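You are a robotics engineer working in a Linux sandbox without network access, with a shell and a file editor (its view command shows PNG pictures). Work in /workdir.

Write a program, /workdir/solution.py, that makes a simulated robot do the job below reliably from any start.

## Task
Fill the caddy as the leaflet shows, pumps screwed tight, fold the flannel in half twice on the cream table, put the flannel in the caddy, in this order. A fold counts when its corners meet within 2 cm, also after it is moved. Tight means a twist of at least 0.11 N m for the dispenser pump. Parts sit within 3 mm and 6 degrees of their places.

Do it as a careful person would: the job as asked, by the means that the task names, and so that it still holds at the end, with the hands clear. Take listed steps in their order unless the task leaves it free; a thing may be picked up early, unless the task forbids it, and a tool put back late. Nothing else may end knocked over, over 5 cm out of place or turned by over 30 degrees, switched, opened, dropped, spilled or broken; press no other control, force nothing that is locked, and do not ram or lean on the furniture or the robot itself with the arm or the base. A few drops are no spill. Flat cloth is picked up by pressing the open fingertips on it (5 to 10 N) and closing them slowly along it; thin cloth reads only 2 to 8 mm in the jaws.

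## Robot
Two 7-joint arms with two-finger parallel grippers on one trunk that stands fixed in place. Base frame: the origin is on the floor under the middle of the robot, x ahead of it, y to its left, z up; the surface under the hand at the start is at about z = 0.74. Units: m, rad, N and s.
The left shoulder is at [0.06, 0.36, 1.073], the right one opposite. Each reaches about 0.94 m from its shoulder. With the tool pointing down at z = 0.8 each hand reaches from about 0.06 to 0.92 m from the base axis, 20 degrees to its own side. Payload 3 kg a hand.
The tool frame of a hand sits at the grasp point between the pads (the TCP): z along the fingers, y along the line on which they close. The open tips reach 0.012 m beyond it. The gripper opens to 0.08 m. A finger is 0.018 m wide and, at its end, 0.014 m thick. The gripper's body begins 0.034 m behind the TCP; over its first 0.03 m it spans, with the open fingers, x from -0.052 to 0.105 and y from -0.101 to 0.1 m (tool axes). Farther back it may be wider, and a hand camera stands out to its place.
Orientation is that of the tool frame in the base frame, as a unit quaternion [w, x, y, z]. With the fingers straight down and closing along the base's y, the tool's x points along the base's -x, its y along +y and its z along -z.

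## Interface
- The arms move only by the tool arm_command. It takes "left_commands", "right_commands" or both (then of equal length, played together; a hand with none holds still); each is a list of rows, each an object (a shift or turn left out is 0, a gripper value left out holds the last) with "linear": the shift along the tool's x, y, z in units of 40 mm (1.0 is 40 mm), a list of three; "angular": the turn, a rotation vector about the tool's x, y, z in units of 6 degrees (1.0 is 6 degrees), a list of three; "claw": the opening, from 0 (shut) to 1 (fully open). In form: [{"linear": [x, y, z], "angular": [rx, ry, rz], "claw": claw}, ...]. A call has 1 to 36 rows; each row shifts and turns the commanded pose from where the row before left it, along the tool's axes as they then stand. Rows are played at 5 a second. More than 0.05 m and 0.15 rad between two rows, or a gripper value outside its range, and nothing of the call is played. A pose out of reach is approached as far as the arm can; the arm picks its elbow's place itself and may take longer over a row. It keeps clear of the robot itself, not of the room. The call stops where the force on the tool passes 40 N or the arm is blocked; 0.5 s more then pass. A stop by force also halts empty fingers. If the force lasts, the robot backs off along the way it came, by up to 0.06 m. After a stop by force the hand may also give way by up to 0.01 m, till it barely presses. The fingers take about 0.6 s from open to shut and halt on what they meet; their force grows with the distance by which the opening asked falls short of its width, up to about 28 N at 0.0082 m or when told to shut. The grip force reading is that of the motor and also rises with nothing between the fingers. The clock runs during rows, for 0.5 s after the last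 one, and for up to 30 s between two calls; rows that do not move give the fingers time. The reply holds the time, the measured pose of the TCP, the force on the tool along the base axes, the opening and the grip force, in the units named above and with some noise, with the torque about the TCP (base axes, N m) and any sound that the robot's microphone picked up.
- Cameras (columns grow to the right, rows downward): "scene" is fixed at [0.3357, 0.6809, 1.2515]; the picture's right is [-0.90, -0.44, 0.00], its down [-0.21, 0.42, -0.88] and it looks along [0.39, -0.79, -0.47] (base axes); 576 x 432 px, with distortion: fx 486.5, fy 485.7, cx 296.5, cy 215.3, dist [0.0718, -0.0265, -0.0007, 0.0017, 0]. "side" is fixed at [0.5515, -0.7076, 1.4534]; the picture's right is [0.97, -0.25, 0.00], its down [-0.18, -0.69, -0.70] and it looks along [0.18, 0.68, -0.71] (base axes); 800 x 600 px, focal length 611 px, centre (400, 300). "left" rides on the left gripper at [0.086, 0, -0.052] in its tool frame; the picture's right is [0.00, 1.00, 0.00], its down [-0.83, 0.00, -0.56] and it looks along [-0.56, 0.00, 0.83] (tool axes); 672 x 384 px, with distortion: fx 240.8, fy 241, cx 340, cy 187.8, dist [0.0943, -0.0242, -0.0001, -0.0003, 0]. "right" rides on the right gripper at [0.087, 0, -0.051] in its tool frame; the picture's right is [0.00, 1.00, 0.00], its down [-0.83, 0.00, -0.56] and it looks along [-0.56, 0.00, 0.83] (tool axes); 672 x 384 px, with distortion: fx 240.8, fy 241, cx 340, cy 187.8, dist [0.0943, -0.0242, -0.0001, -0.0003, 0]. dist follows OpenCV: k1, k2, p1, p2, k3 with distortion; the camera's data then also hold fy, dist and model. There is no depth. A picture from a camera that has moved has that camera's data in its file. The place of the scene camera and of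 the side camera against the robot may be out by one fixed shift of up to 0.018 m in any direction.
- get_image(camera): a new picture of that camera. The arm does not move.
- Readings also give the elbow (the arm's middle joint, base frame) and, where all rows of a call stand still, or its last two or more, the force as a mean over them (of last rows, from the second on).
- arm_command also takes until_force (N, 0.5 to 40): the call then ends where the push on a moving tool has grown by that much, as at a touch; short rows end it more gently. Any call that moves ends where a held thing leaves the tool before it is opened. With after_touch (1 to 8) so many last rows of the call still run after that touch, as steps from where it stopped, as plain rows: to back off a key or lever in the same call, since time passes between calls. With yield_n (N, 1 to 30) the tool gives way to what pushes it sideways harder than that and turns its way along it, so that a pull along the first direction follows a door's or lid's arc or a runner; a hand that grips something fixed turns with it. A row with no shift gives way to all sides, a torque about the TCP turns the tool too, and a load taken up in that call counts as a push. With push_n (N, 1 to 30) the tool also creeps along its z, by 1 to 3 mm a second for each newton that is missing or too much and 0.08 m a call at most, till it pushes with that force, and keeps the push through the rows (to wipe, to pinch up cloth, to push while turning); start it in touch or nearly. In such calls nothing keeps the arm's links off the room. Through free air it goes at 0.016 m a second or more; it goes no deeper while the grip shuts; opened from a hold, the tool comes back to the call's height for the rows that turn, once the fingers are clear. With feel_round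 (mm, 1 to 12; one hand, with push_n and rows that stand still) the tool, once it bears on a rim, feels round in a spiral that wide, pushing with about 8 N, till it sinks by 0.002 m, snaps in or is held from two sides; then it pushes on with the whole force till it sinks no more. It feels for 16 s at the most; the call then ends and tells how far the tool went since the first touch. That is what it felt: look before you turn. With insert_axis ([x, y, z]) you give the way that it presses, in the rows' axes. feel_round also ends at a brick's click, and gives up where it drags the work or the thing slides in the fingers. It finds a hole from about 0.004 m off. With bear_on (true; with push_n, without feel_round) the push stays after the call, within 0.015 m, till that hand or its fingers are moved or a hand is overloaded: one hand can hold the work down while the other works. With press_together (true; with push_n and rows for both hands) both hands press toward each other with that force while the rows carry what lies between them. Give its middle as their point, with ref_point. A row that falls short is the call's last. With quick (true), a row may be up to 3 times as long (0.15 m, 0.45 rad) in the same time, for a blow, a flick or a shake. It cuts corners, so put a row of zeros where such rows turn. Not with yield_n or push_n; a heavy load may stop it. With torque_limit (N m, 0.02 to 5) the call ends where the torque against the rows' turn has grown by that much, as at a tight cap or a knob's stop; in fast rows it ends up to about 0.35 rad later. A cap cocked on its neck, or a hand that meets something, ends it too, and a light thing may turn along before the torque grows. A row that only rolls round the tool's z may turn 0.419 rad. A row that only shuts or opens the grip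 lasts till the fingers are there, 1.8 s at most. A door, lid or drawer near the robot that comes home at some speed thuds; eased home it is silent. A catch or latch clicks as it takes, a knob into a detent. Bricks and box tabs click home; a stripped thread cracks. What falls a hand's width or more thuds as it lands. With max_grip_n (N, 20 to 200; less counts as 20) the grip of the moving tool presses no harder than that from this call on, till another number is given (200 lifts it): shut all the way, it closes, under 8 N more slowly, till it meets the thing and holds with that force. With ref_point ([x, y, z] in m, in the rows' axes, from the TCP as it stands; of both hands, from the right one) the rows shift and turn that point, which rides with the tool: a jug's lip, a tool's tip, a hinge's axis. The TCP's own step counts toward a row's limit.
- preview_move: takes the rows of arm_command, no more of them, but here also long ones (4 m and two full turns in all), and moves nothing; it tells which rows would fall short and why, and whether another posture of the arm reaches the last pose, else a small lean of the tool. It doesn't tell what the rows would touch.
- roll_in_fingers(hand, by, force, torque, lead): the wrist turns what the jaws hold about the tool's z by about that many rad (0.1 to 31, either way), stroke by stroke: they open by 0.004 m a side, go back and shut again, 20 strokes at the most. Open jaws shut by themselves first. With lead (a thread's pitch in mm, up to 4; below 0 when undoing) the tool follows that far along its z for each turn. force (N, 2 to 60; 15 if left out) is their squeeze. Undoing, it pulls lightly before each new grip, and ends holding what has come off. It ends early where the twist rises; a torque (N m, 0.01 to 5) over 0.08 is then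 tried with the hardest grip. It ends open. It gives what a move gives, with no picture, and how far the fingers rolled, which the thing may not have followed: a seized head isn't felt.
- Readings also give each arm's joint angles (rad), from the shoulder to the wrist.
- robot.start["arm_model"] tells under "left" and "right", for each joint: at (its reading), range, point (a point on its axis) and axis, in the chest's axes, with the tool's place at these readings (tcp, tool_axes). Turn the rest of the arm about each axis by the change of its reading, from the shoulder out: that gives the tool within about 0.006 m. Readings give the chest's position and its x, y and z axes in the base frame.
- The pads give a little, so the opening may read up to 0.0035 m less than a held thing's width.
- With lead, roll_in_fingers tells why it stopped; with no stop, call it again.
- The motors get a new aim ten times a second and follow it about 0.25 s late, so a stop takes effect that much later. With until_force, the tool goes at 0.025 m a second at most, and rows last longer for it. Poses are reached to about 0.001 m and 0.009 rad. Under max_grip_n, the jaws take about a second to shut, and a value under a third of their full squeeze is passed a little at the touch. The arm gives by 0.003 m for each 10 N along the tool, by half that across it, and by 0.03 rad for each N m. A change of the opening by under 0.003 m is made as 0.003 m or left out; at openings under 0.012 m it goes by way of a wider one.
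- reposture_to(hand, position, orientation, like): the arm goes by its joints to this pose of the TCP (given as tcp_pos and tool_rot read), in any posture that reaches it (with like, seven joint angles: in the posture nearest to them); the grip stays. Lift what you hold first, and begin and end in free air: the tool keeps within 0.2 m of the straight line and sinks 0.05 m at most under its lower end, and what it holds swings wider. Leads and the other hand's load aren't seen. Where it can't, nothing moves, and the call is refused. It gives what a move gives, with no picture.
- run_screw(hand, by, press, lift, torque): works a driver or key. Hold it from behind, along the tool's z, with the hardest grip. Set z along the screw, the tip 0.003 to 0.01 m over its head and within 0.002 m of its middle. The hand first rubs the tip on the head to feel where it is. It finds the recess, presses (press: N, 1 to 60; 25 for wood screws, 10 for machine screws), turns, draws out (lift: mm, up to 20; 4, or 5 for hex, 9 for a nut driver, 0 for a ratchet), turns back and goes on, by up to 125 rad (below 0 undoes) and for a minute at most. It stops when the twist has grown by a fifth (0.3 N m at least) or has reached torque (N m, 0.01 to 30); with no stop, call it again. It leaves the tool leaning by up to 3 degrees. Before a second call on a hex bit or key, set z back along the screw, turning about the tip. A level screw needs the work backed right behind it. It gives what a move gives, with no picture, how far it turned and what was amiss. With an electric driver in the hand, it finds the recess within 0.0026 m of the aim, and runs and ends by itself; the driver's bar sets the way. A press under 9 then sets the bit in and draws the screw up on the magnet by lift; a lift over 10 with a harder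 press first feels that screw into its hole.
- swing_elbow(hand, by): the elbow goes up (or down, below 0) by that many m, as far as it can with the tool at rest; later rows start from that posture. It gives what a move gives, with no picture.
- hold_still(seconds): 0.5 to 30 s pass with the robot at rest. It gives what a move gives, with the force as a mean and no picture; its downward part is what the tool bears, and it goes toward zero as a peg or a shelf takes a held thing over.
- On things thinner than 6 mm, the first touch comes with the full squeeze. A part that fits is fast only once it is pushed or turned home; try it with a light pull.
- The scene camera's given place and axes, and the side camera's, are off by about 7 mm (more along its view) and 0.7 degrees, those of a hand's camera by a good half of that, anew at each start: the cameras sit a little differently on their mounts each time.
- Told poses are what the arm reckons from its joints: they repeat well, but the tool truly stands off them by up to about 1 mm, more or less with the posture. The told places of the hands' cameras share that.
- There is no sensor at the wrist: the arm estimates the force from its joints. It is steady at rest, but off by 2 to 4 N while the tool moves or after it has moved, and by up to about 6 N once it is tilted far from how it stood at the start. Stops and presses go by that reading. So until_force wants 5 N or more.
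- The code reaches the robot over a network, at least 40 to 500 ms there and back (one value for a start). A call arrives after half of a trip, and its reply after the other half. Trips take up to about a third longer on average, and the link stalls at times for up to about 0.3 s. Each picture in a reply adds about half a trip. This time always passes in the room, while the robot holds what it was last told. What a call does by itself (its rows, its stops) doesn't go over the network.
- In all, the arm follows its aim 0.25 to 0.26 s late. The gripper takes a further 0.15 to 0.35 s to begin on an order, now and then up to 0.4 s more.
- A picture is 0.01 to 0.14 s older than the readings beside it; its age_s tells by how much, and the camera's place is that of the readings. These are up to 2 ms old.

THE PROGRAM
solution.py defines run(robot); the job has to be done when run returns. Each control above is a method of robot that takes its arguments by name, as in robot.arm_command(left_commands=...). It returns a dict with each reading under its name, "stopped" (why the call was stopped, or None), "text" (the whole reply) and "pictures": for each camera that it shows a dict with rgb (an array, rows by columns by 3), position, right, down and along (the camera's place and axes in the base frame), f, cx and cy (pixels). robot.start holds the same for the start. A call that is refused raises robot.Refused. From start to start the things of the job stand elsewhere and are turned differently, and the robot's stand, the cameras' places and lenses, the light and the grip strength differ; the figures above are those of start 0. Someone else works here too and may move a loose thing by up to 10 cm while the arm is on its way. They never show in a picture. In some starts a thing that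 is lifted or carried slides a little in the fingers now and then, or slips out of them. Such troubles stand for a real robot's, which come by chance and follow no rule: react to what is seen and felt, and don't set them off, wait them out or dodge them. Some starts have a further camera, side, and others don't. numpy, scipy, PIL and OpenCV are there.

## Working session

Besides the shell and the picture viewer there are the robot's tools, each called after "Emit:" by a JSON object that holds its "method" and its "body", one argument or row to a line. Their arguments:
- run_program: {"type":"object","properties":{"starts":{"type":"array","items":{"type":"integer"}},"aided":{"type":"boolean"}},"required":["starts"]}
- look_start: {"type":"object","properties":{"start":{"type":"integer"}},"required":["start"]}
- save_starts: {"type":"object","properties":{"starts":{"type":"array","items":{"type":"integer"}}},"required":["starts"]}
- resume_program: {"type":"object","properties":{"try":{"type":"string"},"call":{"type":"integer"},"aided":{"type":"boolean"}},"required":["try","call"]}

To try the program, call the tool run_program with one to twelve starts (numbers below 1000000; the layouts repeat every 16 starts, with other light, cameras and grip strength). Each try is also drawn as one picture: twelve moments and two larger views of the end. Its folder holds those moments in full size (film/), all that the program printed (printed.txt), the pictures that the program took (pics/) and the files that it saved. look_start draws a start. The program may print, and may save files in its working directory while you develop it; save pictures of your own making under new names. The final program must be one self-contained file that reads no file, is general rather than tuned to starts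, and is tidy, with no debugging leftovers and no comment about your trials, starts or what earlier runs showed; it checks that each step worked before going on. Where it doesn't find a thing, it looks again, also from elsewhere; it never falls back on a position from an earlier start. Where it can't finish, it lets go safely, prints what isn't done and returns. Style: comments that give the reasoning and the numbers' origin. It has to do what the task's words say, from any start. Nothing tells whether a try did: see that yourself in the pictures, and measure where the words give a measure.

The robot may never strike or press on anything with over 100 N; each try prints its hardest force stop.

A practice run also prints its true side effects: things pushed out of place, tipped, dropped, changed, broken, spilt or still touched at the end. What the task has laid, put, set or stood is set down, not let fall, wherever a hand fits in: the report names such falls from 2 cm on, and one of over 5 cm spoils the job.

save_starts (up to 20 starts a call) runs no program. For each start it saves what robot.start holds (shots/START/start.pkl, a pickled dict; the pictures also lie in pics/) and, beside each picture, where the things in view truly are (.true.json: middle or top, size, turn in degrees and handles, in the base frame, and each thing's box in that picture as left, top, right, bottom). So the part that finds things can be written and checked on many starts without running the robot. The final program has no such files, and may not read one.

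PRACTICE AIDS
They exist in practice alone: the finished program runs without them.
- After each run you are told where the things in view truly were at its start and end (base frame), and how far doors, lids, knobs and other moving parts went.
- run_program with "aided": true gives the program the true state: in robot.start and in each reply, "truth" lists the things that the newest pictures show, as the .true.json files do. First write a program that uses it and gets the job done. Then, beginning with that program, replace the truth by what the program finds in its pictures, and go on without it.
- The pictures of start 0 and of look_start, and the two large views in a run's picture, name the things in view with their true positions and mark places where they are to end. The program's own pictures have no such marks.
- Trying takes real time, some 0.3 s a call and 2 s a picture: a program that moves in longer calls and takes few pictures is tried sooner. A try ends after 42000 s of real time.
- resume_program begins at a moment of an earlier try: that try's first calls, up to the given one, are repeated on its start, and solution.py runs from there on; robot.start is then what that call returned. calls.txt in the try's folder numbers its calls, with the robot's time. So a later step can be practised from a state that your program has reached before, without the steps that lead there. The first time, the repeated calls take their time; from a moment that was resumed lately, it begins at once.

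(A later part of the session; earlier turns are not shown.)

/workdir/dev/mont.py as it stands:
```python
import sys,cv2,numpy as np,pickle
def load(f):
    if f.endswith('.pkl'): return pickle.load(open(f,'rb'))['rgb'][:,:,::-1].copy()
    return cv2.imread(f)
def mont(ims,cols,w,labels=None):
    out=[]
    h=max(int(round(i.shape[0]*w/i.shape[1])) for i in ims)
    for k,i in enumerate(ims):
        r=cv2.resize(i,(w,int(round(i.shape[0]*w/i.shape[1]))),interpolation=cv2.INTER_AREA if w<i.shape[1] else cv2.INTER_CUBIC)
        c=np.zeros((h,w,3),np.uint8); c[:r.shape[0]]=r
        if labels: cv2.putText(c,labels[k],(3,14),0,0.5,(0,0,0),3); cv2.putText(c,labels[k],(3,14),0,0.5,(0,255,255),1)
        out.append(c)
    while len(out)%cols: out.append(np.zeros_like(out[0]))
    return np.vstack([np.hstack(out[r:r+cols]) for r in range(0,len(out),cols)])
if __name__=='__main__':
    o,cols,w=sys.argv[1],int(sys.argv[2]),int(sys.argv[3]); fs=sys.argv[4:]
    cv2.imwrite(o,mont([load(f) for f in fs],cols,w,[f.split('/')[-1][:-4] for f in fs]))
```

Emit:
{"method": "run_program", "body": {
  "starts": [0,1,4,5,6,7,8,10],
  "aided": true
}}

```text
start 0: the program ran to its end; ended at 39 s after 23 calls; force stops 0; side effects: none; picture: runs/005_start0/film.png
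truly, at the start (base frame, m): caddy middle [0.823, -0.261, 0.755], turned -95.0 degrees; hand wash bottle middle [0.597, -0.214, 0.789], turned -89.0 degrees; hand lotion bottle middle [0.65, -0.313, 0.789], turned -86.0 degrees; soap bar middle [0.634, -0.119, 0.771], turned -3.0 degrees; dispenser pump middle [0.641, -0.386, 0.805], turned -90.0 degrees; dispenser pump middle [0.641, -0.446, 0.805], turned -90.0 degrees; flannel middle [0.765, 0.273, 0.761], its own corners [[0.864, 0.297, 0.744], [0.808, 0.173, 0.743], [0.818, 0.22, 0.769], [0.692, 0.39, 0.743]], 31% lying open; cream table top [0.915, -0.02, 0.74], turned -90.0 degrees; caddy top [0.82, -0.292, 0.746], turned -95.0 degrees; pump holder middle [0.648, -0.416, 0.777], turned -90.0 degrees
truly, at the end (base frame, m): caddy middle [0.823, -0.261, 0.755], turned -95.0 degrees; hand wash bottle middle [0.597, -0.214, 0.789], turned -89.0 degrees; hand lotion bottle middle [0.65, -0.313, 0.789], turned -86.0 degrees; soap bar middle [0.634, -0.119, 0.771], turned -3.0 degrees; dispenser pump middle [0.641, -0.386, 0.805], turned -90.0 degrees; dispenser pump middle [0.641, -0.446, 0.805], turned -90.0 degrees; flannel middle [0.737, 0.295, 0.751], its own corners [[0.696, 0.216, 0.743], [0.896, 0.239, 0.754], [0.646, 0.187, 0.743], [0.632, 0.451, 0.743]], 53% lying open; cream table top [0.915, -0.02, 0.74], turned -90.0 degrees; caddy top [0.82, -0.292, 0.746], turned -95.0 degrees; leaflet middle [1.134, -0.043, 0.873], turned -88.0 degrees
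59, 0.124, 0.891], [0.883, 0.16, 0.785], [0.814, 0.07, 0.9], [0.767, 0.134, 1.086]] open 0.17 top 1.125
 cloth [[0.761, 0.121, 0.891], [0.884, 0.165, 0.786], [0.815, 0.066, 0.901], [0.767, 0.133, 1.085]] open 0.17 top 1.124
kite cloth [[0.696, 0.216, 0.743], [0.896, 0.239, 0.754], [0.646, 0.187, 0.743], [0.632, 0.451, 0.743]] open 0.53 top 0.775
edge 0.2643709515056448 93.03556912505557
 t=24.1 left p=[0.6466, 0.4338, 0.8299] q=[0.001, 0.688, 0.725, 0.002] F=[-0.7, -0.9, -2.5] M=[0.09, 0.0, 0.11] w=0.0296 g=0.0 j=[0.232, 0.527, -0.353, 2.058, 0.311, 0.6, -1.852] stop=None
 t=24.1 right p=[0.6501, 0.1914, 0.8386] q=[-0.002, 0.719, -0.695, 0.002] F=[-0.2, -0.5, 0.4] M=[-0.03, -0.07, -0.01] w=0.0296 g=0.2 j=[0.684, 1.391, 0.278, 0.417, -0.283, 1.346, -0.806] stop=None
 t=25.9 left p=[0.6468, 0.4333, 0.83] q=[0.001, 0.688, 0.726, 0.002] F=[-0.8, -1.1, -2.4] M=[0.15, 0.01, 0.13] w=0.0 g=20.7 j=[0.232, 0.527, -0.353, 2.058, 0.311, 0.602, -1.85] stop=None
 t=25.9 right p=[0.6504, 0.1912, 0.8389] q=[-0.002, 0.719, -0.695, 0.001] F=[0.0, -0.3, 0.3] M=[-0.04, -0.06, -0.01] w=0.0 g=20.3 j=[0.684, 1.389, 0.278, 0.417, -0.283, 1.346, -0.806] stop=None
hang cloth [[0.696, 0.216, 0.743], [0.896, 0.239, 0.754], [0.646, 0.187, 0.743], [0.632, 0.451, 0.743]] open 0.53 top 0.775
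 t=27.2 left p=[0.6458, 0.4337, 0.8527] q=[0.001, 0.688, 0.726, 0.0] F=[-0.5, 0.5, -1.0] M=[-0.2, 0.02, 0.05] w=0.0 g=20.2 j=[0.246, 0.478, -0.372, 2.065, 0.286, 0.646, -1.834] stop=None
 t=27.2 right p=[0.6497, 0.1922, 0.849] q=[-0.002, 0.719, -0.695, 0.002] F=[-0.5, 0.8, 0.1] M=[-0.07, -0.07, 0.03] w=0.0 g=20.4 j=[0.682, 1.333, 0.248, 0.494, -0.251, 1.325, -0.803] stop=None
half cloth [[0.696, 0.216, 0.743], [0.896, 0.239, 0.754], [0.646, 0.187, 0.743], [0.632, 0.451, 0.743]] open 0.53 top 0.775
placed cloth [[0.696, 0.216, 0.743], [0.896, 0.239, 0.754], [0.646, 0.187, 0.743], [0.632, 0.451, 0.743]] open 0.53 top 0.775
 t=36.1 left p=[0.8338, 0.2538, 0.8455] q=[0.049, 0.912, 0.404, 0.049] F=[-0.8, -0.3, -1.1] M=[0.01, -0.06, 0.03] w=0.0 g=20.4 j=[-0.433, 1.213, 0.944, 1.18, -0.981, 1.049, -1.789] stop=None
 t=36.1 right p=[0.7147, 0.1309, 0.8476] q=[0.041, -0.36, 0.931, -0.041] F=[0.4, 0.5, 0.3] M=[-0.07, 0.04, 0.01] w=0.0 g=19.8 j=[0.675, 1.365, -0.035, 0.44, -0.072, 1.283, -0.051] stop=None
fold1 cloth [[0.696, 0.216, 0.743], [0.896, 0.239, 0.754], [0.646, 0.187, 0.743], [0.632, 0.451, 0.743]] open 0.53 top 0.775
gaps [array([-64., 235.,   0.]), array([-50., -29.,   0.])]
236.46231842041016 39.0

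start 1: the program ran to its end; ended at 52 s after 23 calls; force stops 0; side effects: none; picture: runs/005_start1/film.png
truly, at the start (base frame, m): caddy middle [0.837, -0.288, 0.755], turned -62.0 degrees; hand wash bottle middle [0.614, -0.2, 0.789], turned -79.0 degrees; hand lotion bottle middle [0.643, -0.324, 0.789], turned -70.0 degrees; soap bar middle [0.639, -0.087, 0.771], turned 14.0 degrees; dispenser pump middle [0.629, -0.403, 0.805], turned -101.0 degrees; dispenser pump middle [0.618, -0.462, 0.805], turned -101.0 degrees; flannel middle [0.765, 0.273, 0.761], its own corners [[0.864, 0.297, 0.744], [0.808, 0.173, 0.743], [0.818, 0.22, 0.769], [0.692, 0.39, 0.743]], 31% lying open; cream table top [0.915, -0.02, 0.74], turned -90.0 degrees; caddy top [0.851, -0.316, 0.746], turned -62.0 degrees; pump holder middle [0.631, -0.434, 0.777], turned -101.0 degrees
truly, at the end (base frame, m): caddy middle [0.837, -0.288, 0.755], turned -62.0 degrees; hand wash bottle middle [0.614, -0.2, 0.789], turned -79.0 degrees; hand lotion bottle middle [0.643, -0.324, 0.789], turned -70.0 degrees; soap bar middle [0.639, -0.087, 0.771], turned 14.0 degrees; dispenser pump middle [0.629, -0.403, 0.805], turned -101.0 degrees; dispenser pump middle [0.618, -0.462, 0.805], turned -101.0 degrees; flannel middle [0.732, 0.307, 0.751], its own corners [[0.75, 0.244, 0.753], [0.796, 0.269, 0.743], [0.73, 0.202, 0.755], [0.624, 0.413, 0.743]], 41% lying open; cream table top [0.915, -0.02, 0.74], turned -90.0 degrees; caddy top [0.851, -0.316, 0.746], turned -62.0 degrees; pump holder middle [0.631, -0.434, 0.777], turned -101.0 degrees
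h [[0.798, 0.11, 0.894], [0.821, 0.199, 0.784], [0.76, 0.127, 0.891], [0.769, 0.131, 1.085]] open 0.17 top 1.127
 cloth [[0.807, 0.102, 0.896], [0.837, 0.182, 0.782], [0.764, 0.116, 0.891], [0.769, 0.13, 1.085]] open 0.17 top 1.127
kite cloth [[0.75, 0.244, 0.753], [0.796, 0.269, 0.743], [0.73, 0.202, 0.755], [0.624, 0.413, 0.743]] open 0.41 top 0.771
edge 0.236129201921321 116.6735657812569
 t=30.6 left p=[0.6643, 0.376, 0.8676] q=[-0.041, 0.418, 0.907, 0.0] F=[0.4, 1.4, -0.5] M=[-0.32, 0.08, 0.11] w=0.0295 g=0.1 j=[-0.309, 0.499, 0.305, 1.944, -0.251, 0.81, -0.717] stop=None
 t=30.6 right p=[0.6792, 0.1577, 0.8641] q=[0.001, 0.798, -0.603, 0.003] F=[-1.0, -0.5, -3.5] M=[-0.11, -0.06, -0.09] w=0.0298 g=0.0 j=[0.621, 1.312, 0.265, 0.494, -0.269, 1.353, -1.098] stop=None
 t=32.9 left p=[0.6646, 0.3754, 0.8677] q=[-0.042, 0.419, 0.907, -0.001] F=[0.3, 1.5, -0.8] M=[-0.33, 0.1, 0.14] w=0.0 g=20.1 j=[-0.307, 0.497, 0.305, 1.943, -0.25, 0.812, -0.716] stop=None
 t=32.9 right p=[0.6796, 0.1573, 0.8643] q=[0.001, 0.798, -0.603, 0.003] F=[0.3, -1.1, -0.5] M=[-0.03, 0.11, -0.1] w=0.0 g=21.9 j=[0.623, 1.326, 0.269, 0.466, -0.272, 1.365, -1.1] stop=None
hang cloth [[0.75, 0.244, 0.753], [0.796, 0.269, 0.743], [0.73, 0.202, 0.755], [0.624, 0.413, 0.743]] open 0.41 top 0.771
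 t=35.6 left p=[0.6597, 0.3823, 0.8755] q=[-0.042, 0.419, 0.907, -0.001] F=[0.3, 0.8, -2.1] M=[-0.1, -0.09, 0.12] w=0.0 g=20.3 j=[-0.323, 0.471, 0.307, 1.963, -0.241, 0.817, -0.733] stop=None
 t=35.6 right p=[0.68, 0.157, 0.8643] q=[0.001, 0.798, -0.603, 0.003] F=[0.8, -0.5, -1.5] M=[-0.09, 0.19, -0.11] w=0.0 g=22.1 j=[0.623, 1.326, 0.269, 0.466, -0.272, 1.365, -1.1] stop=None
half cloth [[0.75, 0.244, 0.753], [0.796, 0.269, 0.743], [0.73, 0.202, 0.755], [0.624, 0.413, 0.743]] open 0.41 top 0.771
placed cloth [[0.75, 0.244, 0.753], [0.796, 0.269, 0.743], [0.73, 0.202, 0.755], [0.624, 0.413, 0.743]] open 0.41 top 0.771
 t=44.3 left p=[0.7796, 0.3358, 0.8492] q=[0.079, 0.768, 0.631, 0.076] F=[0.5, 1.8, -1.0] M=[-0.29, -0.04, 0.13] w=0.0 g=19.7 j=[-0.295, 0.754, 0.365, 1.674, -0.403, 0.564, -1.496] stop=None
 t=44.3 right p=[0.7376, 0.1384, 0.8569] q=[0.082, -0.669, 0.734, -0.079] F=[0.8, 1.4, -0.6] M=[-0.4, 0.14, -0.08] w=0.0 g=21.6 j=[0.607, 1.377, 0.22, 0.438, -0.386, 1.173, -0.724] stop=None
fold1 cloth [[0.75, 0.244, 0.753], [0.796, 0.269, 0.743], [0.73, 0.202, 0.755], [0.624, 0.413, 0.743]] open 0.41 top 0.771
gaps [array([-126.,  169.,  -10.]), array([-20., -42.,   2.])]
334.1784951686859 51.2

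start 4: the program ran to its end; ended at 42 s after 23 calls; force stops 0; side effects: none; picture: runs/005_start4/film.png
truly, at the start (base frame, m): caddy middle [0.851, -0.329, 0.755], turned -92.0 degrees; hand wash bottle middle [0.633, -0.181, 0.789], turned -79.0 degrees; hand lotion bottle middle [0.636, -0.295, 0.789], turned -102.0 degrees; soap bar middle [0.705, -0.157, 0.771], turned 8.0 degrees; dispenser pump middle [0.639, -0.427, 0.805], turned -108.0 degrees; dispenser pump middle [0.62, -0.484, 0.805], turned -108.0 degrees; flannel middle [0.765, 0.273, 0.761], its own corners [[0.864, 0.296, 0.744], [0.808, 0.173, 0.743], [0.818, 0.22, 0.769], [0.692, 0.39, 0.743]], 31% lying open; cream table top [0.915, -0.02, 0.74], turned -90.0 degrees; caddy top [0.85, -0.36, 0.746], turned -92.0 degrees; pump holder middle [0.636, -0.457, 0.777], turned -108.0 degrees
truly, at the end (base frame, m): caddy middle [0.851, -0.329, 0.755], turned -92.0 degrees; hand wash bottle middle [0.633, -0.181, 0.789], turned -79.0 degrees; hand lotion bottle middle [0.636, -0.295, 0.789], turned -102.0 degrees; soap bar middle [0.705, -0.157, 0.771], turned 8.0 degrees; dispenser pump middle [0.639, -0.427, 0.805], turned -108.0 degrees; dispenser pump middle [0.62, -0.484, 0.805], turned -108.0 degrees; flannel middle [0.723, 0.293, 0.756], its own corners [[0.68, 0.241, 0.743], [0.838, 0.217, 0.753], [0.668, 0.202, 0.743], [0.627, 0.432, 0.758]], 37% lying open; cream table top [0.915, -0.02, 0.74], turned -90.0 degrees; caddy top [0.85, -0.36, 0.746], turned -92.0 degrees; pump holder middle [0.636, -0.457, 0.777], turned -108.0 degrees
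, 0.115, 0.889], [0.874, 0.163, 0.78], [0.824, 0.071, 0.9], [0.763, 0.125, 1.092]] open 0.16 top 1.123
 cloth [[0.762, 0.12, 0.889], [0.873, 0.162, 0.781], [0.82, 0.073, 0.899], [0.763, 0.125, 1.092]] open 0.17 top 1.123
kite cloth [[0.68, 0.241, 0.743], [0.838, 0.217, 0.753], [0.668, 0.202, 0.743], [0.627, 0.432, 0.758]] open 0.37 top 0.788
edge 0.23362576912660982 100.10742687653162
 t=26.7 left p=[0.6557, 0.4038, 0.8428] q=[-0.015, 0.592, 0.806, -0.004] F=[-0.2, -1.3, -0.3] M=[-0.06, -0.1, -0.01] w=0.0405 g=0.1 j=[-0.251, 0.497, 0.182, 2.016, -0.162, 0.668, -1.227] stop=None
 t=26.7 right p=[0.6582, 0.1829, 0.852] q=[-0.002, 0.747, -0.665, 0.002] F=[-0.7, 1.1, -0.1] M=[-0.25, -0.12, 0.16] w=0.04 g=0.0 j=[0.66, 1.33, 0.272, 0.494, -0.276, 1.33, -0.894] stop=None
 t=28.7 left p=[0.6557, 0.4036, 0.843] q=[-0.012, 0.592, 0.806, -0.001] F=[1.0, -1.1, -0.5] M=[-0.09, -0.03, 0.05] w=0.0 g=15.0 j=[-0.25, 0.494, 0.18, 2.023, -0.166, 0.656, -1.222] stop=None
 t=28.7 right p=[0.6583, 0.1826, 0.8523] q=[-0.002, 0.747, -0.665, 0.002] F=[-0.4, 0.6, 0.0] M=[-0.14, -0.09, 0.09] w=0.0 g=16.5 j=[0.658, 1.328, 0.272, 0.497, -0.276, 1.33, -0.894] stop=None
hang cloth [[0.68, 0.241, 0.743], [0.838, 0.217, 0.753], [0.668, 0.202, 0.743], [0.627, 0.432, 0.758]] open 0.37 top 0.788
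 t=29.9 left p=[0.6531, 0.4082, 0.8615] q=[-0.012, 0.592, 0.806, -0.001] F=[-1.2, 0.4, -1.8] M=[0.02, -0.16, 0.08] w=0.0 g=14.4 j=[-0.262, 0.452, 0.187, 2.035, -0.154, 0.688, -1.239] stop=None
 t=29.9 right p=[0.6584, 0.1828, 0.8529] q=[-0.002, 0.747, -0.665, 0.002] F=[-1.2, -0.3, -0.2] M=[0.05, -0.04, 0.1] w=0.0 g=16.4 j=[0.658, 1.326, 0.272, 0.499, -0.276, 1.33, -0.894] stop=None
half cloth [[0.68, 0.241, 0.743], [0.838, 0.217, 0.753], [0.668, 0.202, 0.743], [0.627, 0.432, 0.758]] open 0.37 top 0.788
placed cloth [[0.68, 0.241, 0.743], [0.838, 0.217, 0.753], [0.668, 0.202, 0.743], [0.627, 0.432, 0.758]] open 0.37 top 0.788
 t=36.0 left p=[0.7424, 0.357, 0.8487] q=[0.084, 0.654, 0.747, 0.086] F=[1.3, -0.3, -0.2] M=[-0.27, 0.28, 0.02] w=0.0 g=14.4 j=[-0.492, 0.702, 0.518, 1.838, -0.677, 0.517, -0.99] stop=None
 t=36.0 right p=[0.7406, 0.14, 0.8572] q=[-0.087, 0.702, -0.701, 0.084] F=[-0.4, 1.1, -0.3] M=[-0.07, -0.27, -0.01] w=0.0 g=16.2 j=[0.6, 1.335, 0.202, 0.52, -0.375, 1.114, -0.808] stop=None
fold1 cloth [[0.68, 0.241, 0.743], [0.838, 0.217, 0.753], [0.668, 0.202, 0.743], [0.627, 0.432, 0.758]] open 0.37 top 0.788
gaps [array([-53., 191.,  15.]), array([-12., -39.,   0.])]
265.7119240760803 41.6

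start 5: the program ran to its end; ended at 42 s after 23 calls; force stops 0; side effects: none; picture: runs/005_start5/film.png
truly, at the start (base frame, m): caddy middle [0.816, -0.211, 0.755], turned -87.0 degrees; hand wash bottle middle [0.613, -0.192, 0.789], turned -92.0 degrees; hand lotion bottle middle [0.647, -0.305, 0.789], turned -75.0 degrees; soap bar middle [0.597, -0.13, 0.771], turned 3.0 degrees; dispenser pump middle [0.677, -0.401, 0.805], turned -122.0 degrees; dispenser pump middle [0.645, -0.451, 0.805], turned -122.0 degrees; flannel middle [0.765, 0.273, 0.761], its own corners [[0.864, 0.296, 0.744], [0.808, 0.173, 0.743], [0.818, 0.22, 0.769], [0.692, 0.39, 0.743]], 31% lying open; cream table top [0.915, -0.02, 0.74], turned -90.0 degrees; caddy top [0.818, -0.242, 0.746], turned -87.0 degrees; pump holder middle [0.667, -0.43, 0.777], turned -122.0 degrees
truly, at the end (base frame, m): caddy middle [0.816, -0.211, 0.755], turned -87.0 degrees; hand wash bottle middle [0.613, -0.192, 0.789], turned -92.0 degrees; hand lotion bottle middle [0.647, -0.305, 0.789], turned -75.0 degrees; soap bar middle [0.597, -0.13, 0.771], turned 3.0 degrees; dispenser pump middle [0.677, -0.401, 0.805], turned -122.0 degrees; dispenser pump middle [0.645, -0.451, 0.805], turned -122.0 degrees; flannel middle [0.725, 0.288, 0.755], its own corners [[0.723, 0.24, 0.745], [0.821, 0.191, 0.771], [0.691, 0.259, 0.743], [0.627, 0.437, 0.743]], 40% lying open; cream table top [0.915, -0.02, 0.74], turned -90.0 degrees; caddy top [0.818, -0.242, 0.746], turned -87.0 degrees; pump holder middle [0.667, -0.43, 0.777], turned -122.0 degrees
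oth [[0.782, 0.108, 0.886], [0.87, 0.173, 0.777], [0.816, 0.04, 0.904], [0.766, 0.13, 1.084]] open 0.18 top 1.12
 cloth [[0.78, 0.126, 0.885], [0.86, 0.172, 0.775], [0.79, 0.05, 0.898], [0.765, 0.129, 1.084]] open 0.17 top 1.12
kite cloth [[0.723, 0.24, 0.745], [0.821, 0.191, 0.771], [0.691, 0.259, 0.743], [0.627, 0.437, 0.743]] open 0.4 top 0.779
edge 0.18915602025840994 109.77607660263918
 t=23.4 left p=[0.677, 0.3824, 0.8827] q=[-0.056, 0.417, 0.907, 0.002] F=[1.2, -0.6, 1.5] M=[0.14, 0.09, -0.07] w=0.0398 g=0.0 j=[-0.075, 0.492, 0.052, 1.871, -0.101, 0.878, -0.819] stop=None
 t=23.4 right p=[0.6515, 0.1883, 0.8697] q=[-0.001, 0.765, -0.644, -0.001] F=[-0.6, -0.3, -0.2] M=[0.03, -0.1, -0.16] w=0.04 g=0.0 j=[0.654, 1.264, 0.278, 0.574, -0.271, 1.323, -0.934] stop=None
 t=25.2 left p=[0.6769, 0.3826, 0.8823] q=[-0.056, 0.416, 0.908, 0.002] F=[1.3, -0.4, 1.4] M=[0.1, 0.11, -0.1] w=0.0 g=28.9 j=[-0.073, 0.492, 0.052, 1.871, -0.101, 0.88, -0.817] stop=None
 t=25.2 right p=[0.6515, 0.1883, 0.8696] q=[-0.001, 0.765, -0.644, -0.001] F=[-0.4, -1.0, -1.1] M=[0.06, -0.06, -0.17] w=0.0 g=26.1 j=[0.654, 1.262, 0.278, 0.578, -0.271, 1.319, -0.934] stop=None
hang cloth [[0.723, 0.24, 0.745], [0.821, 0.191, 0.771], [0.691, 0.259, 0.743], [0.627, 0.437, 0.743]] open 0.4 top 0.779
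 t=27.2 left p=[0.6701, 0.3936, 0.8858] q=[-0.056, 0.416, 0.908, 0.002] F=[0.9, -0.1, 0.6] M=[0.1, 0.03, -0.2] w=0.0 g=28.8 j=[-0.089, 0.469, 0.049, 1.899, -0.099, 0.874, -0.836] stop=None
 t=27.2 right p=[0.652, 0.1891, 0.8698] q=[-0.001, 0.765, -0.644, -0.001] F=[0.9, 0.5, -0.8] M=[0.02, 0.24, -0.02] w=0.0 g=25.4 j=[0.677, 1.293, 0.237, 0.511, -0.23, 1.347, -0.948] stop=None
half cloth [[0.723, 0.24, 0.745], [0.821, 0.191, 0.771], [0.691, 0.259, 0.743], [0.627, 0.437, 0.743]] open 0.4 top 0.779
placed cloth [[0.723, 0.24, 0.745], [0.821, 0.191, 0.771], [0.691, 0.259, 0.743], [0.627, 0.437, 0.743]] open 0.4 top 0.779
 t=34.8 left p=[0.7469, 0.3573, 0.8501] q=[0.086, 0.665, 0.737, 0.084] F=[0.4, 0.1, 1.2] M=[0.21, 0.15, -0.3] w=0.0 g=28.9 j=[-0.222, 0.637, 0.23, 1.85, -0.318, 0.442, -1.248] stop=None
 t=34.8 right p=[0.7413, 0.1405, 0.8576] q=[-0.087, 0.705, -0.698, 0.088] F=[-1.1, -0.1, -0.8] M=[0.22, -0.18, -0.09] w=0.0 g=26.0 j=[0.639, 1.346, 0.082, 0.49, -0.255, 1.119, -0.841] stop=None
fold1 cloth [[0.723, 0.24, 0.745], [0.821, 0.191, 0.771], [0.691, 0.259, 0.743], [0.627, 0.437, 0.743]] open 0.4 top 0.779
gaps [array([-96., 197.,  -2.]), array([-32.,  19.,  -2.])]
254.99107432365417 41.3

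start 6: the program ran to its end; ended at 39 s after 23 calls; force stops 0; side effects: none; picture: runs/005_start6/film.png
truly, at the start (base frame, m): caddy middle [0.826, -0.237, 0.755], turned -108.0 degrees; hand wash bottle middle [0.612, -0.203, 0.789], turned -68.0 degrees; hand lotion bottle middle [0.608, -0.318, 0.789], turned -85.0 degrees; soap bar middle [0.604, -0.095, 0.771], turned 28.0 degrees; dispenser pump middle [0.72, -0.471, 0.805], turned -97.0 degrees; dispenser pump middle [0.713, -0.531, 0.805], turned -97.0 degrees; flannel middle [0.765, 0.273, 0.761], its own corners [[0.864, 0.296, 0.744], [0.808, 0.173, 0.743], [0.818, 0.22, 0.769], [0.692, 0.39, 0.743]], 31% lying open; cream table top [0.915, -0.02, 0.74], turned -90.0 degrees; caddy top [0.816, -0.267, 0.746], turned -108.0 degrees; pump holder middle [0.723, -0.502, 0.777], turned -97.0 degrees
truly, at the end (base frame, m): caddy middle [0.826, -0.237, 0.755], turned -108.0 degrees; hand wash bottle middle [0.612, -0.203, 0.789], turned -68.0 degrees; hand lotion bottle middle [0.608, -0.318, 0.789], turned -85.0 degrees; soap bar middle [0.604, -0.095, 0.771], turned 28.0 degrees; dispenser pump middle [0.72, -0.471, 0.805], turned -97.0 degrees; dispenser pump middle [0.713, -0.531, 0.805], turned -97.0 degrees; flannel middle [0.744, 0.291, 0.751], its own corners [[0.7, 0.25, 0.743], [0.882, 0.165, 0.75], [0.638, 0.188, 0.743], [0.65, 0.455, 0.743]], 60% lying open; cream table top [0.915, -0.02, 0.74], turned -90.0 degrees; caddy top [0.816, -0.267, 0.746], turned -108.0 degrees
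572, -0.853] stop=None
stale? cloth [[0.757, 0.136, 0.893], [0.868, 0.129, 0.783], [0.813, 0.086, 0.901], [0.77, 0.14, 1.086]] open 0.15 top 1.126
 cloth [[0.76, 0.138, 0.892], [0.865, 0.128, 0.782], [0.813, 0.085, 0.901], [0.77, 0.14, 1.086]] open 0.15 top 1.126
kite cloth [[0.7, 0.25, 0.743], [0.882, 0.165, 0.75], [0.638, 0.188, 0.743], [0.65, 0.455, 0.743]] open 0.6 top 0.779
edge 0.26726952688250866 87.42664053682319
 t=22.5 left p=[0.6686, 0.4361, 0.8307] q=[0.0, 0.723, 0.691, 0.003] F=[0.1, 1.3, -0.3] M=[-0.14, -0.08, 0.18] w=0.04 g=0.0 j=[-0.293, 0.55, 0.173, 1.974, -0.161, 0.627, -1.632] stop=None
 t=22.5 right p=[0.6489, 0.1917, 0.8392] q=[0.0, -0.686, 0.728, 0.001] F=[-0.1, -1.3, -1.7] M=[0.11, -0.11, -0.09] w=0.04 g=0.0 j=[0.688, 1.37, 0.25, 0.449, -0.25, 1.335, -0.716] stop=None
 t=25.6 left p=[0.6686, 0.4361, 0.8307] q=[0.0, 0.723, 0.691, 0.003] F=[0.2, 1.4, -0.2] M=[-0.14, -0.06, 0.18] w=0.0 g=21.4 j=[-0.293, 0.55, 0.173, 1.974, -0.161, 0.627, -1.632] stop=None
 t=25.6 right p=[0.649, 0.1917, 0.8393] q=[0.001, -0.686, 0.728, 0.001] F=[-0.2, -1.2, -1.8] M=[0.11, -0.12, -0.09] w=0.0 g=21.9 j=[0.686, 1.37, 0.25, 0.449, -0.25, 1.335, -0.716] stop=None
hang cloth [[0.7, 0.25, 0.743], [0.882, 0.165, 0.75], [0.638, 0.188, 0.743], [0.65, 0.455, 0.743]] open 0.6 top 0.779
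 t=26.9 left p=[0.6683, 0.4364, 0.8537] q=[0.0, 0.723, 0.691, 0.003] F=[1.0, 0.7, 1.2] M=[0.11, 0.11, 0.03] w=0.0 g=21.2 j=[-0.302, 0.503, 0.183, 1.981, -0.15, 0.667, -1.641] stop=None
 t=26.9 right p=[0.6488, 0.1925, 0.8492] q=[0.001, -0.686, 0.728, 0.001] F=[-1.0, -1.3, -1.4] M=[0.16, -0.21, -0.07] w=0.0 g=22.4 j=[0.689, 1.363, 0.248, 0.438, -0.246, 1.353, -0.716] stop=None
half cloth [[0.7, 0.25, 0.743], [0.882, 0.165, 0.75], [0.638, 0.188, 0.743], [0.65, 0.455, 0.743]] open 0.6 top 0.779
placed cloth [[0.7, 0.25, 0.743], [0.882, 0.165, 0.75], [0.638, 0.188, 0.743], [0.65, 0.455, 0.743]] open 0.6 top 0.779
 t=33.2 left p=[0.748, 0.3568, 0.8495] q=[0.086, 0.664, 0.738, 0.085] F=[0.3, 0.3, 1.5] M=[0.07, 0.05, 0.12] w=0.0 g=21.4 j=[-0.218, 0.641, 0.227, 1.845, -0.314, 0.443, -1.248] stop=None
 t=33.2 right p=[0.7421, 0.1402, 0.8579] q=[-0.089, 0.706, -0.698, 0.084] F=[-0.1, -0.2, -1.9] M=[-0.04, -0.13, 0.05] w=0.0 g=21.7 j=[0.637, 1.332, 0.077, 0.517, -0.243, 1.101, -0.845] stop=None
fold1 cloth [[0.7, 0.25, 0.743], [0.882, 0.165, 0.75], [0.638, 0.188, 0.743], [0.65, 0.455, 0.743]] open 0.6 top 0.779
gaps [array([-50., 205.,   0.]), array([-62., -62.,   0.])]
229.48323345184326 38.9

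start 7: the program ran to its end; ended at 36 s after 23 calls; force stops 0; side effects: none; picture: runs/005_start7/film.png
truly, at the start (base frame, m): caddy middle [0.822, -0.213, 0.755], turned -98.0 degrees; hand wash bottle middle [0.655, -0.182, 0.789], turned -87.0 degrees; hand lotion bottle middle [0.608, -0.307, 0.789], turned -91.0 degrees; soap bar middle [0.636, -0.024, 0.771], turned 32.0 degrees; dispenser pump middle [0.629, -0.403, 0.805], turned -98.0 degrees; dispenser pump middle [0.621, -0.462, 0.805], turned -98.0 degrees; flannel middle [0.765, 0.273, 0.761], its own corners [[0.864, 0.296, 0.744], [0.808, 0.173, 0.743], [0.818, 0.22, 0.769], [0.692, 0.39, 0.743]], 31% lying open; cream table top [0.915, -0.02, 0.74], turned -90.0 degrees; caddy top [0.817, -0.244, 0.746], turned -98.0 degrees; pump holder middle [0.632, -0.433, 0.777], turned -98.0 degrees
truly, at the end (base frame, m): caddy middle [0.822, -0.213, 0.755], turned -98.0 degrees; hand wash bottle middle [0.655, -0.182, 0.789], turned -87.0 degrees; hand lotion bottle middle [0.608, -0.307, 0.789], turned -91.0 degrees; soap bar middle [0.636, -0.024, 0.771], turned 32.0 degrees; dispenser pump middle [0.629, -0.403, 0.805], turned -98.0 degrees; dispenser pump middle [0.621, -0.462, 0.805], turned -98.0 degrees; flannel middle [0.746, 0.288, 0.749], its own corners [[0.734, 0.243, 0.743], [0.875, 0.156, 0.748], [0.622, 0.19, 0.743], [0.631, 0.402, 0.743]], 65% lying open; cream table top [0.915, -0.02, 0.74], turned -90.0 degrees; caddy top [0.817, -0.244, 0.746], turned -98.0 degrees; pump holder middle [0.632, -0.433, 0.777], turned -98.0 degrees
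[[0.749, 0.172, 0.873], [0.83, 0.118, 0.761], [0.805, 0.111, 0.883], [0.767, 0.113, 1.103]] open 0.15 top 1.12
 cloth [[0.751, 0.178, 0.873], [0.829, 0.123, 0.759], [0.803, 0.106, 0.882], [0.767, 0.113, 1.102]] open 0.15 top 1.12
kite cloth [[0.734, 0.243, 0.743], [0.875, 0.156, 0.748], [0.622, 0.19, 0.743], [0.631, 0.402, 0.743]] open 0.65 top 0.776
edge 0.21219095173922947 87.5690916629596
 t=22.7 left p=[0.6477, 0.3843, 0.8302] q=[0.001, 0.722, 0.692, 0.002] F=[0.1, -3.8, -1.5] M=[0.35, 0.14, 0.02] w=0.0402 g=0.0 j=[-0.262, 0.499, 0.216, 2.073, -0.19, 0.583, -1.525] stop=None
 t=22.7 right p=[0.637, 0.2036, 0.8328] q=[0.0, -0.693, 0.721, -0.001] F=[1.2, -1.2, 1.1] M=[0.2, -0.01, -0.11] w=0.04 g=0.0 j=[0.71, 1.375, 0.241, 0.456, -0.244, 1.323, -0.712] stop=None
 t=24.4 left p=[0.6479, 0.3838, 0.8302] q=[0.001, 0.722, 0.692, 0.002] F=[2.0, -2.9, -1.4] M=[0.22, 0.37, 0.06] w=0.0 g=18.0 j=[-0.26, 0.499, 0.216, 2.073, -0.19, 0.583, -1.524] stop=None
 t=24.4 right p=[0.6377, 0.2034, 0.8327] q=[0.002, -0.693, 0.721, -0.001] F=[1.5, -0.5, 1.1] M=[0.15, -0.03, -0.13] w=0.0 g=18.2 j=[0.712, 1.384, 0.237, 0.438, -0.243, 1.328, -0.716] stop=None
hang cloth [[0.734, 0.243, 0.743], [0.875, 0.156, 0.748], [0.622, 0.19, 0.743], [0.631, 0.402, 0.743]] open 0.65 top 0.776
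 t=26.0 left p=[0.6489, 0.3837, 0.9] q=[0.001, 0.722, 0.692, 0.002] F=[0.5, -0.4, 0.2] M=[0.04, 0.14, -0.01] w=0.0 g=17.7 j=[-0.288, 0.361, 0.253, 2.073, -0.136, 0.719, -1.56] stop=None
 t=26.0 right p=[0.6382, 0.2052, 0.8887] q=[0.004, -0.693, 0.721, 0.0] F=[1.0, 0.2, 2.2] M=[-0.04, -0.02, -0.01] w=0.0 g=17.9 j=[0.726, 1.292, 0.18, 0.463, -0.178, 1.388, -0.723] stop=None
half cloth [[0.734, 0.243, 0.743], [0.875, 0.156, 0.748], [0.622, 0.19, 0.743], [0.631, 0.402, 0.743]] open 0.65 top 0.776
placed cloth [[0.734, 0.243, 0.743], [0.875, 0.156, 0.748], [0.622, 0.19, 0.743], [0.631, 0.402, 0.743]] open 0.65 top 0.776
 t=31.2 left p=[0.7508, 0.3567, 0.8479] q=[0.082, 0.669, 0.734, 0.085] F=[-1.9, 0.0, -1.7] M=[0.04, -0.07, 0.09] w=0.0 g=17.4 j=[-0.316, 0.672, 0.332, 1.819, -0.447, 0.478, -1.175] stop=None
 t=31.2 right p=[0.7423, 0.1398, 0.8584] q=[-0.088, 0.705, -0.699, 0.085] F=[0.9, -0.7, -0.9] M=[0.06, -0.15, -0.11] w=0.0 g=17.5 j=[0.611, 1.363, 0.185, 0.464, -0.356, 1.134, -0.826] stop=None
fold1 cloth [[0.734, 0.243, 0.743], [0.875, 0.156, 0.748], [0.622, 0.19, 0.743], [0.631, 0.402, 0.743]] open 0.65 top 0.776
gaps [array([-103.,  159.,    0.]), array([-112.,  -53.,    0.])]
201.10011649131775 36.0

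start 8: the program ran to its end; ended at 44 s after 23 calls; force stops 0; side effects: none; picture: runs/005_start8/film.png
truly, at the start (base frame, m): caddy middle [0.852, -0.306, 0.755], turned -106.0 degrees; hand wash bottle middle [0.65, -0.189, 0.789], turned -106.0 degrees; hand lotion bottle middle [0.673, -0.277, 0.789], turned -104.0 degrees; soap bar middle [0.721, -0.101, 0.771], turned 0.0 degrees; dispenser pump middle [0.655, -0.45, 0.805], turned -90.0 degrees; dispenser pump middle [0.655, -0.51, 0.805], turned -90.0 degrees; flannel middle [0.765, 0.273, 0.761], its own corners [[0.864, 0.296, 0.744], [0.808, 0.173, 0.743], [0.818, 0.22, 0.769], [0.692, 0.39, 0.743]], 31% lying open; cream table top [0.915, -0.02, 0.74], turned -90.0 degrees; caddy top [0.843, -0.336, 0.746], turned -106.0 degrees; pump holder middle [0.662, -0.48, 0.777], turned -90.0 degrees
truly, at the end (base frame, m): caddy middle [0.852, -0.306, 0.755], turned -106.0 degrees; hand wash bottle middle [0.65, -0.189, 0.789], turned -106.0 degrees; hand lotion bottle middle [0.673, -0.277, 0.789], turned -104.0 degrees; soap bar middle [0.721, -0.101, 0.771], turned 0.0 degrees; dispenser pump middle [0.655, -0.45, 0.805], turned -90.0 degrees; dispenser pump middle [0.655, -0.51, 0.805], turned -90.0 degrees; flannel middle [0.725, 0.284, 0.753], its own corners [[0.734, 0.228, 0.749], [0.824, 0.181, 0.779], [0.685, 0.288, 0.743], [0.636, 0.445, 0.743]], 45% lying open; cream table top [0.915, -0.02, 0.74], turned -90.0 degrees; caddy top [0.843, -0.336, 0.746], turned -106.0 degrees
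[0.797, 0.118, 0.881], [0.857, 0.164, 0.77], [0.792, 0.056, 0.893], [0.772, 0.135, 1.074]] open 0.16 top 1.116
 cloth [[0.797, 0.114, 0.882], [0.866, 0.151, 0.771], [0.726, 0.089, 0.895], [0.772, 0.135, 1.075]] open 0.16 top 1.116
kite cloth [[0.734, 0.228, 0.749], [0.824, 0.181, 0.779], [0.685, 0.288, 0.743], [0.636, 0.445, 0.743]] open 0.45 top 0.779
edge 0.16446884203398532 107.33324270771566
 t=27.0 left p=[0.6788, 0.3854, 0.8802] q=[-0.057, 0.43, 0.901, 0.001] F=[0.8, 0.0, -0.3] M=[0.14, 0.07, -0.1] w=0.0295 g=0.1 j=[-0.141, 0.504, 0.12, 1.862, -0.143, 0.883, -0.824] stop=None
 t=27.0 right p=[0.6427, 0.1982, 0.8719] q=[0.001, 0.751, -0.661, -0.002] F=[-0.6, -0.1, -0.7] M=[0.13, -0.04, 0.03] w=0.0301 g=0.0 j=[0.695, 1.337, 0.274, 0.426, -0.269, 1.393, -0.89] stop=None
 t=29.0 left p=[0.6789, 0.385, 0.8801] q=[-0.057, 0.43, 0.901, 0.001] F=[0.6, -0.3, -0.4] M=[0.15, 0.06, -0.11] w=0.0 g=26.1 j=[-0.14, 0.504, 0.12, 1.861, -0.143, 0.885, -0.824] stop=None
 t=29.0 right p=[0.6425, 0.1983, 0.8715] q=[0.001, 0.751, -0.661, -0.002] F=[-0.4, 0.5, -0.7] M=[0.07, 0.0, 0.04] w=0.0 g=25.3 j=[0.695, 1.339, 0.276, 0.426, -0.269, 1.395, -0.89] stop=None
hang cloth [[0.734, 0.228, 0.749], [0.824, 0.181, 0.779], [0.685, 0.288, 0.743], [0.636, 0.445, 0.743]] open 0.45 top 0.779
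 t=30.8 left p=[0.6736, 0.394, 0.8835] q=[-0.056, 0.43, 0.901, 0.001] F=[0.8, -0.8, -0.6] M=[0.27, 0.14, -0.15] w=0.0 g=25.9 j=[-0.154, 0.487, 0.119, 1.881, -0.141, 0.88, -0.84] stop=None
 t=30.8 right p=[0.6426, 0.1981, 0.8715] q=[0.001, 0.751, -0.661, -0.002] F=[-1.5, 1.4, -0.6] M=[-0.05, -0.09, 0.02] w=0.0 g=24.6 j=[0.695, 1.339, 0.276, 0.426, -0.269, 1.395, -0.89] stop=None
half cloth [[0.734, 0.228, 0.749], [0.824, 0.181, 0.779], [0.685, 0.288, 0.743], [0.636, 0.445, 0.743]] open 0.45 top 0.779
placed cloth [[0.734, 0.228, 0.749], [0.824, 0.181, 0.779], [0.685, 0.288, 0.743], [0.636, 0.445, 0.743]] open 0.45 top 0.779
 t=37.8 left p=[0.748, 0.3565, 0.8493] q=[0.087, 0.66, 0.741, 0.083] F=[2.3, 0.1, 0.7] M=[0.18, 0.35, 0.0] w=0.0 g=25.5 j=[-0.279, 0.653, 0.29, 1.84, -0.389, 0.456, -1.19] stop=None
 t=37.8 right p=[0.7415, 0.1407, 0.8581] q=[-0.088, 0.702, -0.701, 0.088] F=[-0.4, 1.0, 0.5] M=[-0.13, -0.07, -0.08] w=0.0 g=25.6 j=[0.648, 1.358, 0.058, 0.468, -0.23, 1.126, -0.84] stop=None
fold1 cloth [[0.734, 0.228, 0.749], [0.824, 0.181, 0.779], [0.685, 0.288, 0.743], [0.636, 0.445, 0.743]] open 0.45 top 0.779
gaps [array([-98., 217.,  -6.]), array([-49.,  60.,  -6.])]
280.93019914627075 44.0

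start 10: the program ran to its end; ended at 44 s after 23 calls; force stops 0; side effects: none; picture: runs/005_start10/film.png
truly, at the start (base frame, m): caddy middle [0.791, -0.174, 0.755], turned -97.0 degrees; hand wash bottle middle [0.631, -0.204, 0.789], turned -83.0 degrees; hand lotion bottle middle [0.622, -0.326, 0.789], turned -71.0 degrees; soap bar middle [0.634, -0.068, 0.771], turned -27.0 degrees; dispenser pump middle [0.625, -0.404, 0.805], turned -103.0 degrees; dispenser pump middle [0.611, -0.463, 0.805], turned -103.0 degrees; flannel middle [0.765, 0.273, 0.761], its own corners [[0.864, 0.296, 0.744], [0.808, 0.173, 0.743], [0.818, 0.22, 0.769], [0.692, 0.39, 0.743]], 31% lying open; cream table top [0.915, -0.02, 0.74], turned -90.0 degrees; caddy top [0.788, -0.205, 0.746], turned -97.0 degrees; pump holder middle [0.625, -0.435, 0.777], turned -103.0 degrees
truly, at the end (base frame, m): caddy middle [0.791, -0.174, 0.755], turned -97.0 degrees; hand wash bottle middle [0.631, -0.204, 0.789], turned -83.0 degrees; hand lotion bottle middle [0.622, -0.326, 0.789], turned -71.0 degrees; soap bar middle [0.634, -0.068, 0.771], turned -27.0 degrees; dispenser pump middle [0.625, -0.404, 0.805], turned -103.0 degrees; dispenser pump middle [0.611, -0.463, 0.805], turned -103.0 degrees; flannel middle [0.74, 0.292, 0.752], its own corners [[0.714, 0.222, 0.746], [0.882, 0.204, 0.754], [0.631, 0.187, 0.743], [0.632, 0.445, 0.746]], 58% lying open; cream table top [0.915, -0.02, 0.74], turned -90.0 degrees; caddy top [0.788, -0.205, 0.746], turned -97.0 degrees; pump holder middle [0.625, -0.435, 0.777], turned -103.0 degrees
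loth [[0.757, 0.122, 0.894], [0.868, 0.175, 0.783], [0.819, 0.036, 0.903], [0.768, 0.142, 1.084]] open 0.16 top 1.122
 cloth [[0.753, 0.128, 0.894], [0.867, 0.165, 0.783], [0.815, 0.039, 0.901], [0.768, 0.141, 1.084]] open 0.15 top 1.122
kite cloth [[0.714, 0.222, 0.746], [0.882, 0.204, 0.754], [0.631, 0.187, 0.743], [0.632, 0.445, 0.746]] open 0.58 top 0.776
edge 0.25800193797721754 89.77792444730655
 t=24.5 left p=[0.6452, 0.4257, 0.8303] q=[-0.003, 0.708, 0.706, -0.002] F=[-0.5, 1.0, -0.7] M=[-0.26, 0.0, 0.05] w=0.0296 g=0.0 j=[-0.337, 0.504, 0.222, 2.063, -0.194, 0.6, -1.553] stop=None
 t=24.5 right p=[0.6412, 0.1992, 0.8334] q=[0.0, -0.705, 0.71, 0.001] F=[-0.5, 0.3, 0.0] M=[0.05, -0.1, 0.12] w=0.0304 g=0.1 j=[0.707, 1.375, 0.22, 0.45, -0.22, 1.326, -0.759] stop=None
 t=27.5 left p=[0.6452, 0.4257, 0.8303] q=[-0.003, 0.708, 0.706, -0.002] F=[-0.6, 1.1, -0.7] M=[-0.27, 0.0, 0.05] w=0.0 g=25.6 j=[-0.337, 0.504, 0.222, 2.063, -0.194, 0.6, -1.553] stop=None
 t=27.5 right p=[0.6403, 0.1997, 0.8336] q=[0.0, -0.705, 0.71, 0.001] F=[-0.3, 0.5, 0.2] M=[-0.01, -0.01, 0.13] w=0.0 g=28.1 j=[0.709, 1.375, 0.22, 0.45, -0.22, 1.326, -0.757] stop=None
hang cloth [[0.714, 0.222, 0.746], [0.882, 0.204, 0.754], [0.631, 0.187, 0.743], [0.632, 0.445, 0.746]] open 0.58 top 0.776
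 t=29.6 left p=[0.645, 0.426, 0.8776] q=[-0.002, 0.708, 0.706, -0.001] F=[-0.6, 0.9, -1.4] M=[-0.13, 0.02, -0.06] w=0.0 g=25.6 j=[-0.358, 0.407, 0.25, 2.07, -0.157, 0.688, -1.58] stop=None
 t=29.6 right p=[0.6405, 0.2008, 0.8661] q=[0.0, -0.705, 0.709, 0.001] F=[-0.1, 0.4, 0.3] M=[-0.04, -0.07, 0.02] w=0.0 g=28.3 j=[0.71, 1.335, 0.22, 0.442, -0.215, 1.375, -0.759] stop=None
half cloth [[0.714, 0.222, 0.746], [0.882, 0.204, 0.754], [0.631, 0.187, 0.743], [0.632, 0.445, 0.746]] open 0.58 top 0.776
placed cloth [[0.714, 0.222, 0.746], [0.882, 0.204, 0.754], [0.631, 0.187, 0.743], [0.632, 0.445, 0.746]] open 0.58 top 0.776
 t=37.7 left p=[0.7453, 0.3558, 0.8485] q=[0.085, 0.658, 0.743, 0.085] F=[0.7, 0.0, -0.3] M=[0.02, 0.16, 0.0] w=0.0 g=25.9 j=[-0.66, 0.799, 0.723, 1.801, -0.899, 0.613, -0.885] stop=None
 t=37.7 right p=[0.7419, 0.1405, 0.8577] q=[0.089, -0.701, 0.702, -0.086] F=[-1.4, -0.4, -0.5] M=[0.04, -0.03, 0.09] w=0.0 g=27.7 j=[0.635, 1.361, 0.098, 0.464, -0.269, 1.127, -0.829] stop=None
fold1 cloth [[0.714, 0.222, 0.746], [0.882, 0.204, 0.754], [0.631, 0.187, 0.743], [0.632, 0.445, 0.746]] open 0.58 top 0.776
gaps [array([-82., 223.,   0.]), array([-83., -35.,  -3.])]
252.30383968353271 43.3
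```

```bash
cd /workdir; python3 - <<'EOF'
import sys; sys.path.insert(0,'dev')
from mont import *
ims=[];lab=[]
for s in (0,1,4,5,6,7,8,10):
    for t in ('a_h','b_kite'):
        im=load(f'runs/005_start{s}/shot_{t}.pkl')[:,140:540]; ims.append(im); lab.append(f'{s} {t}')
cv2.imwrite('v/a.png',mont(ims,4,400,lab))
EOF
```

```text
(no output)
```

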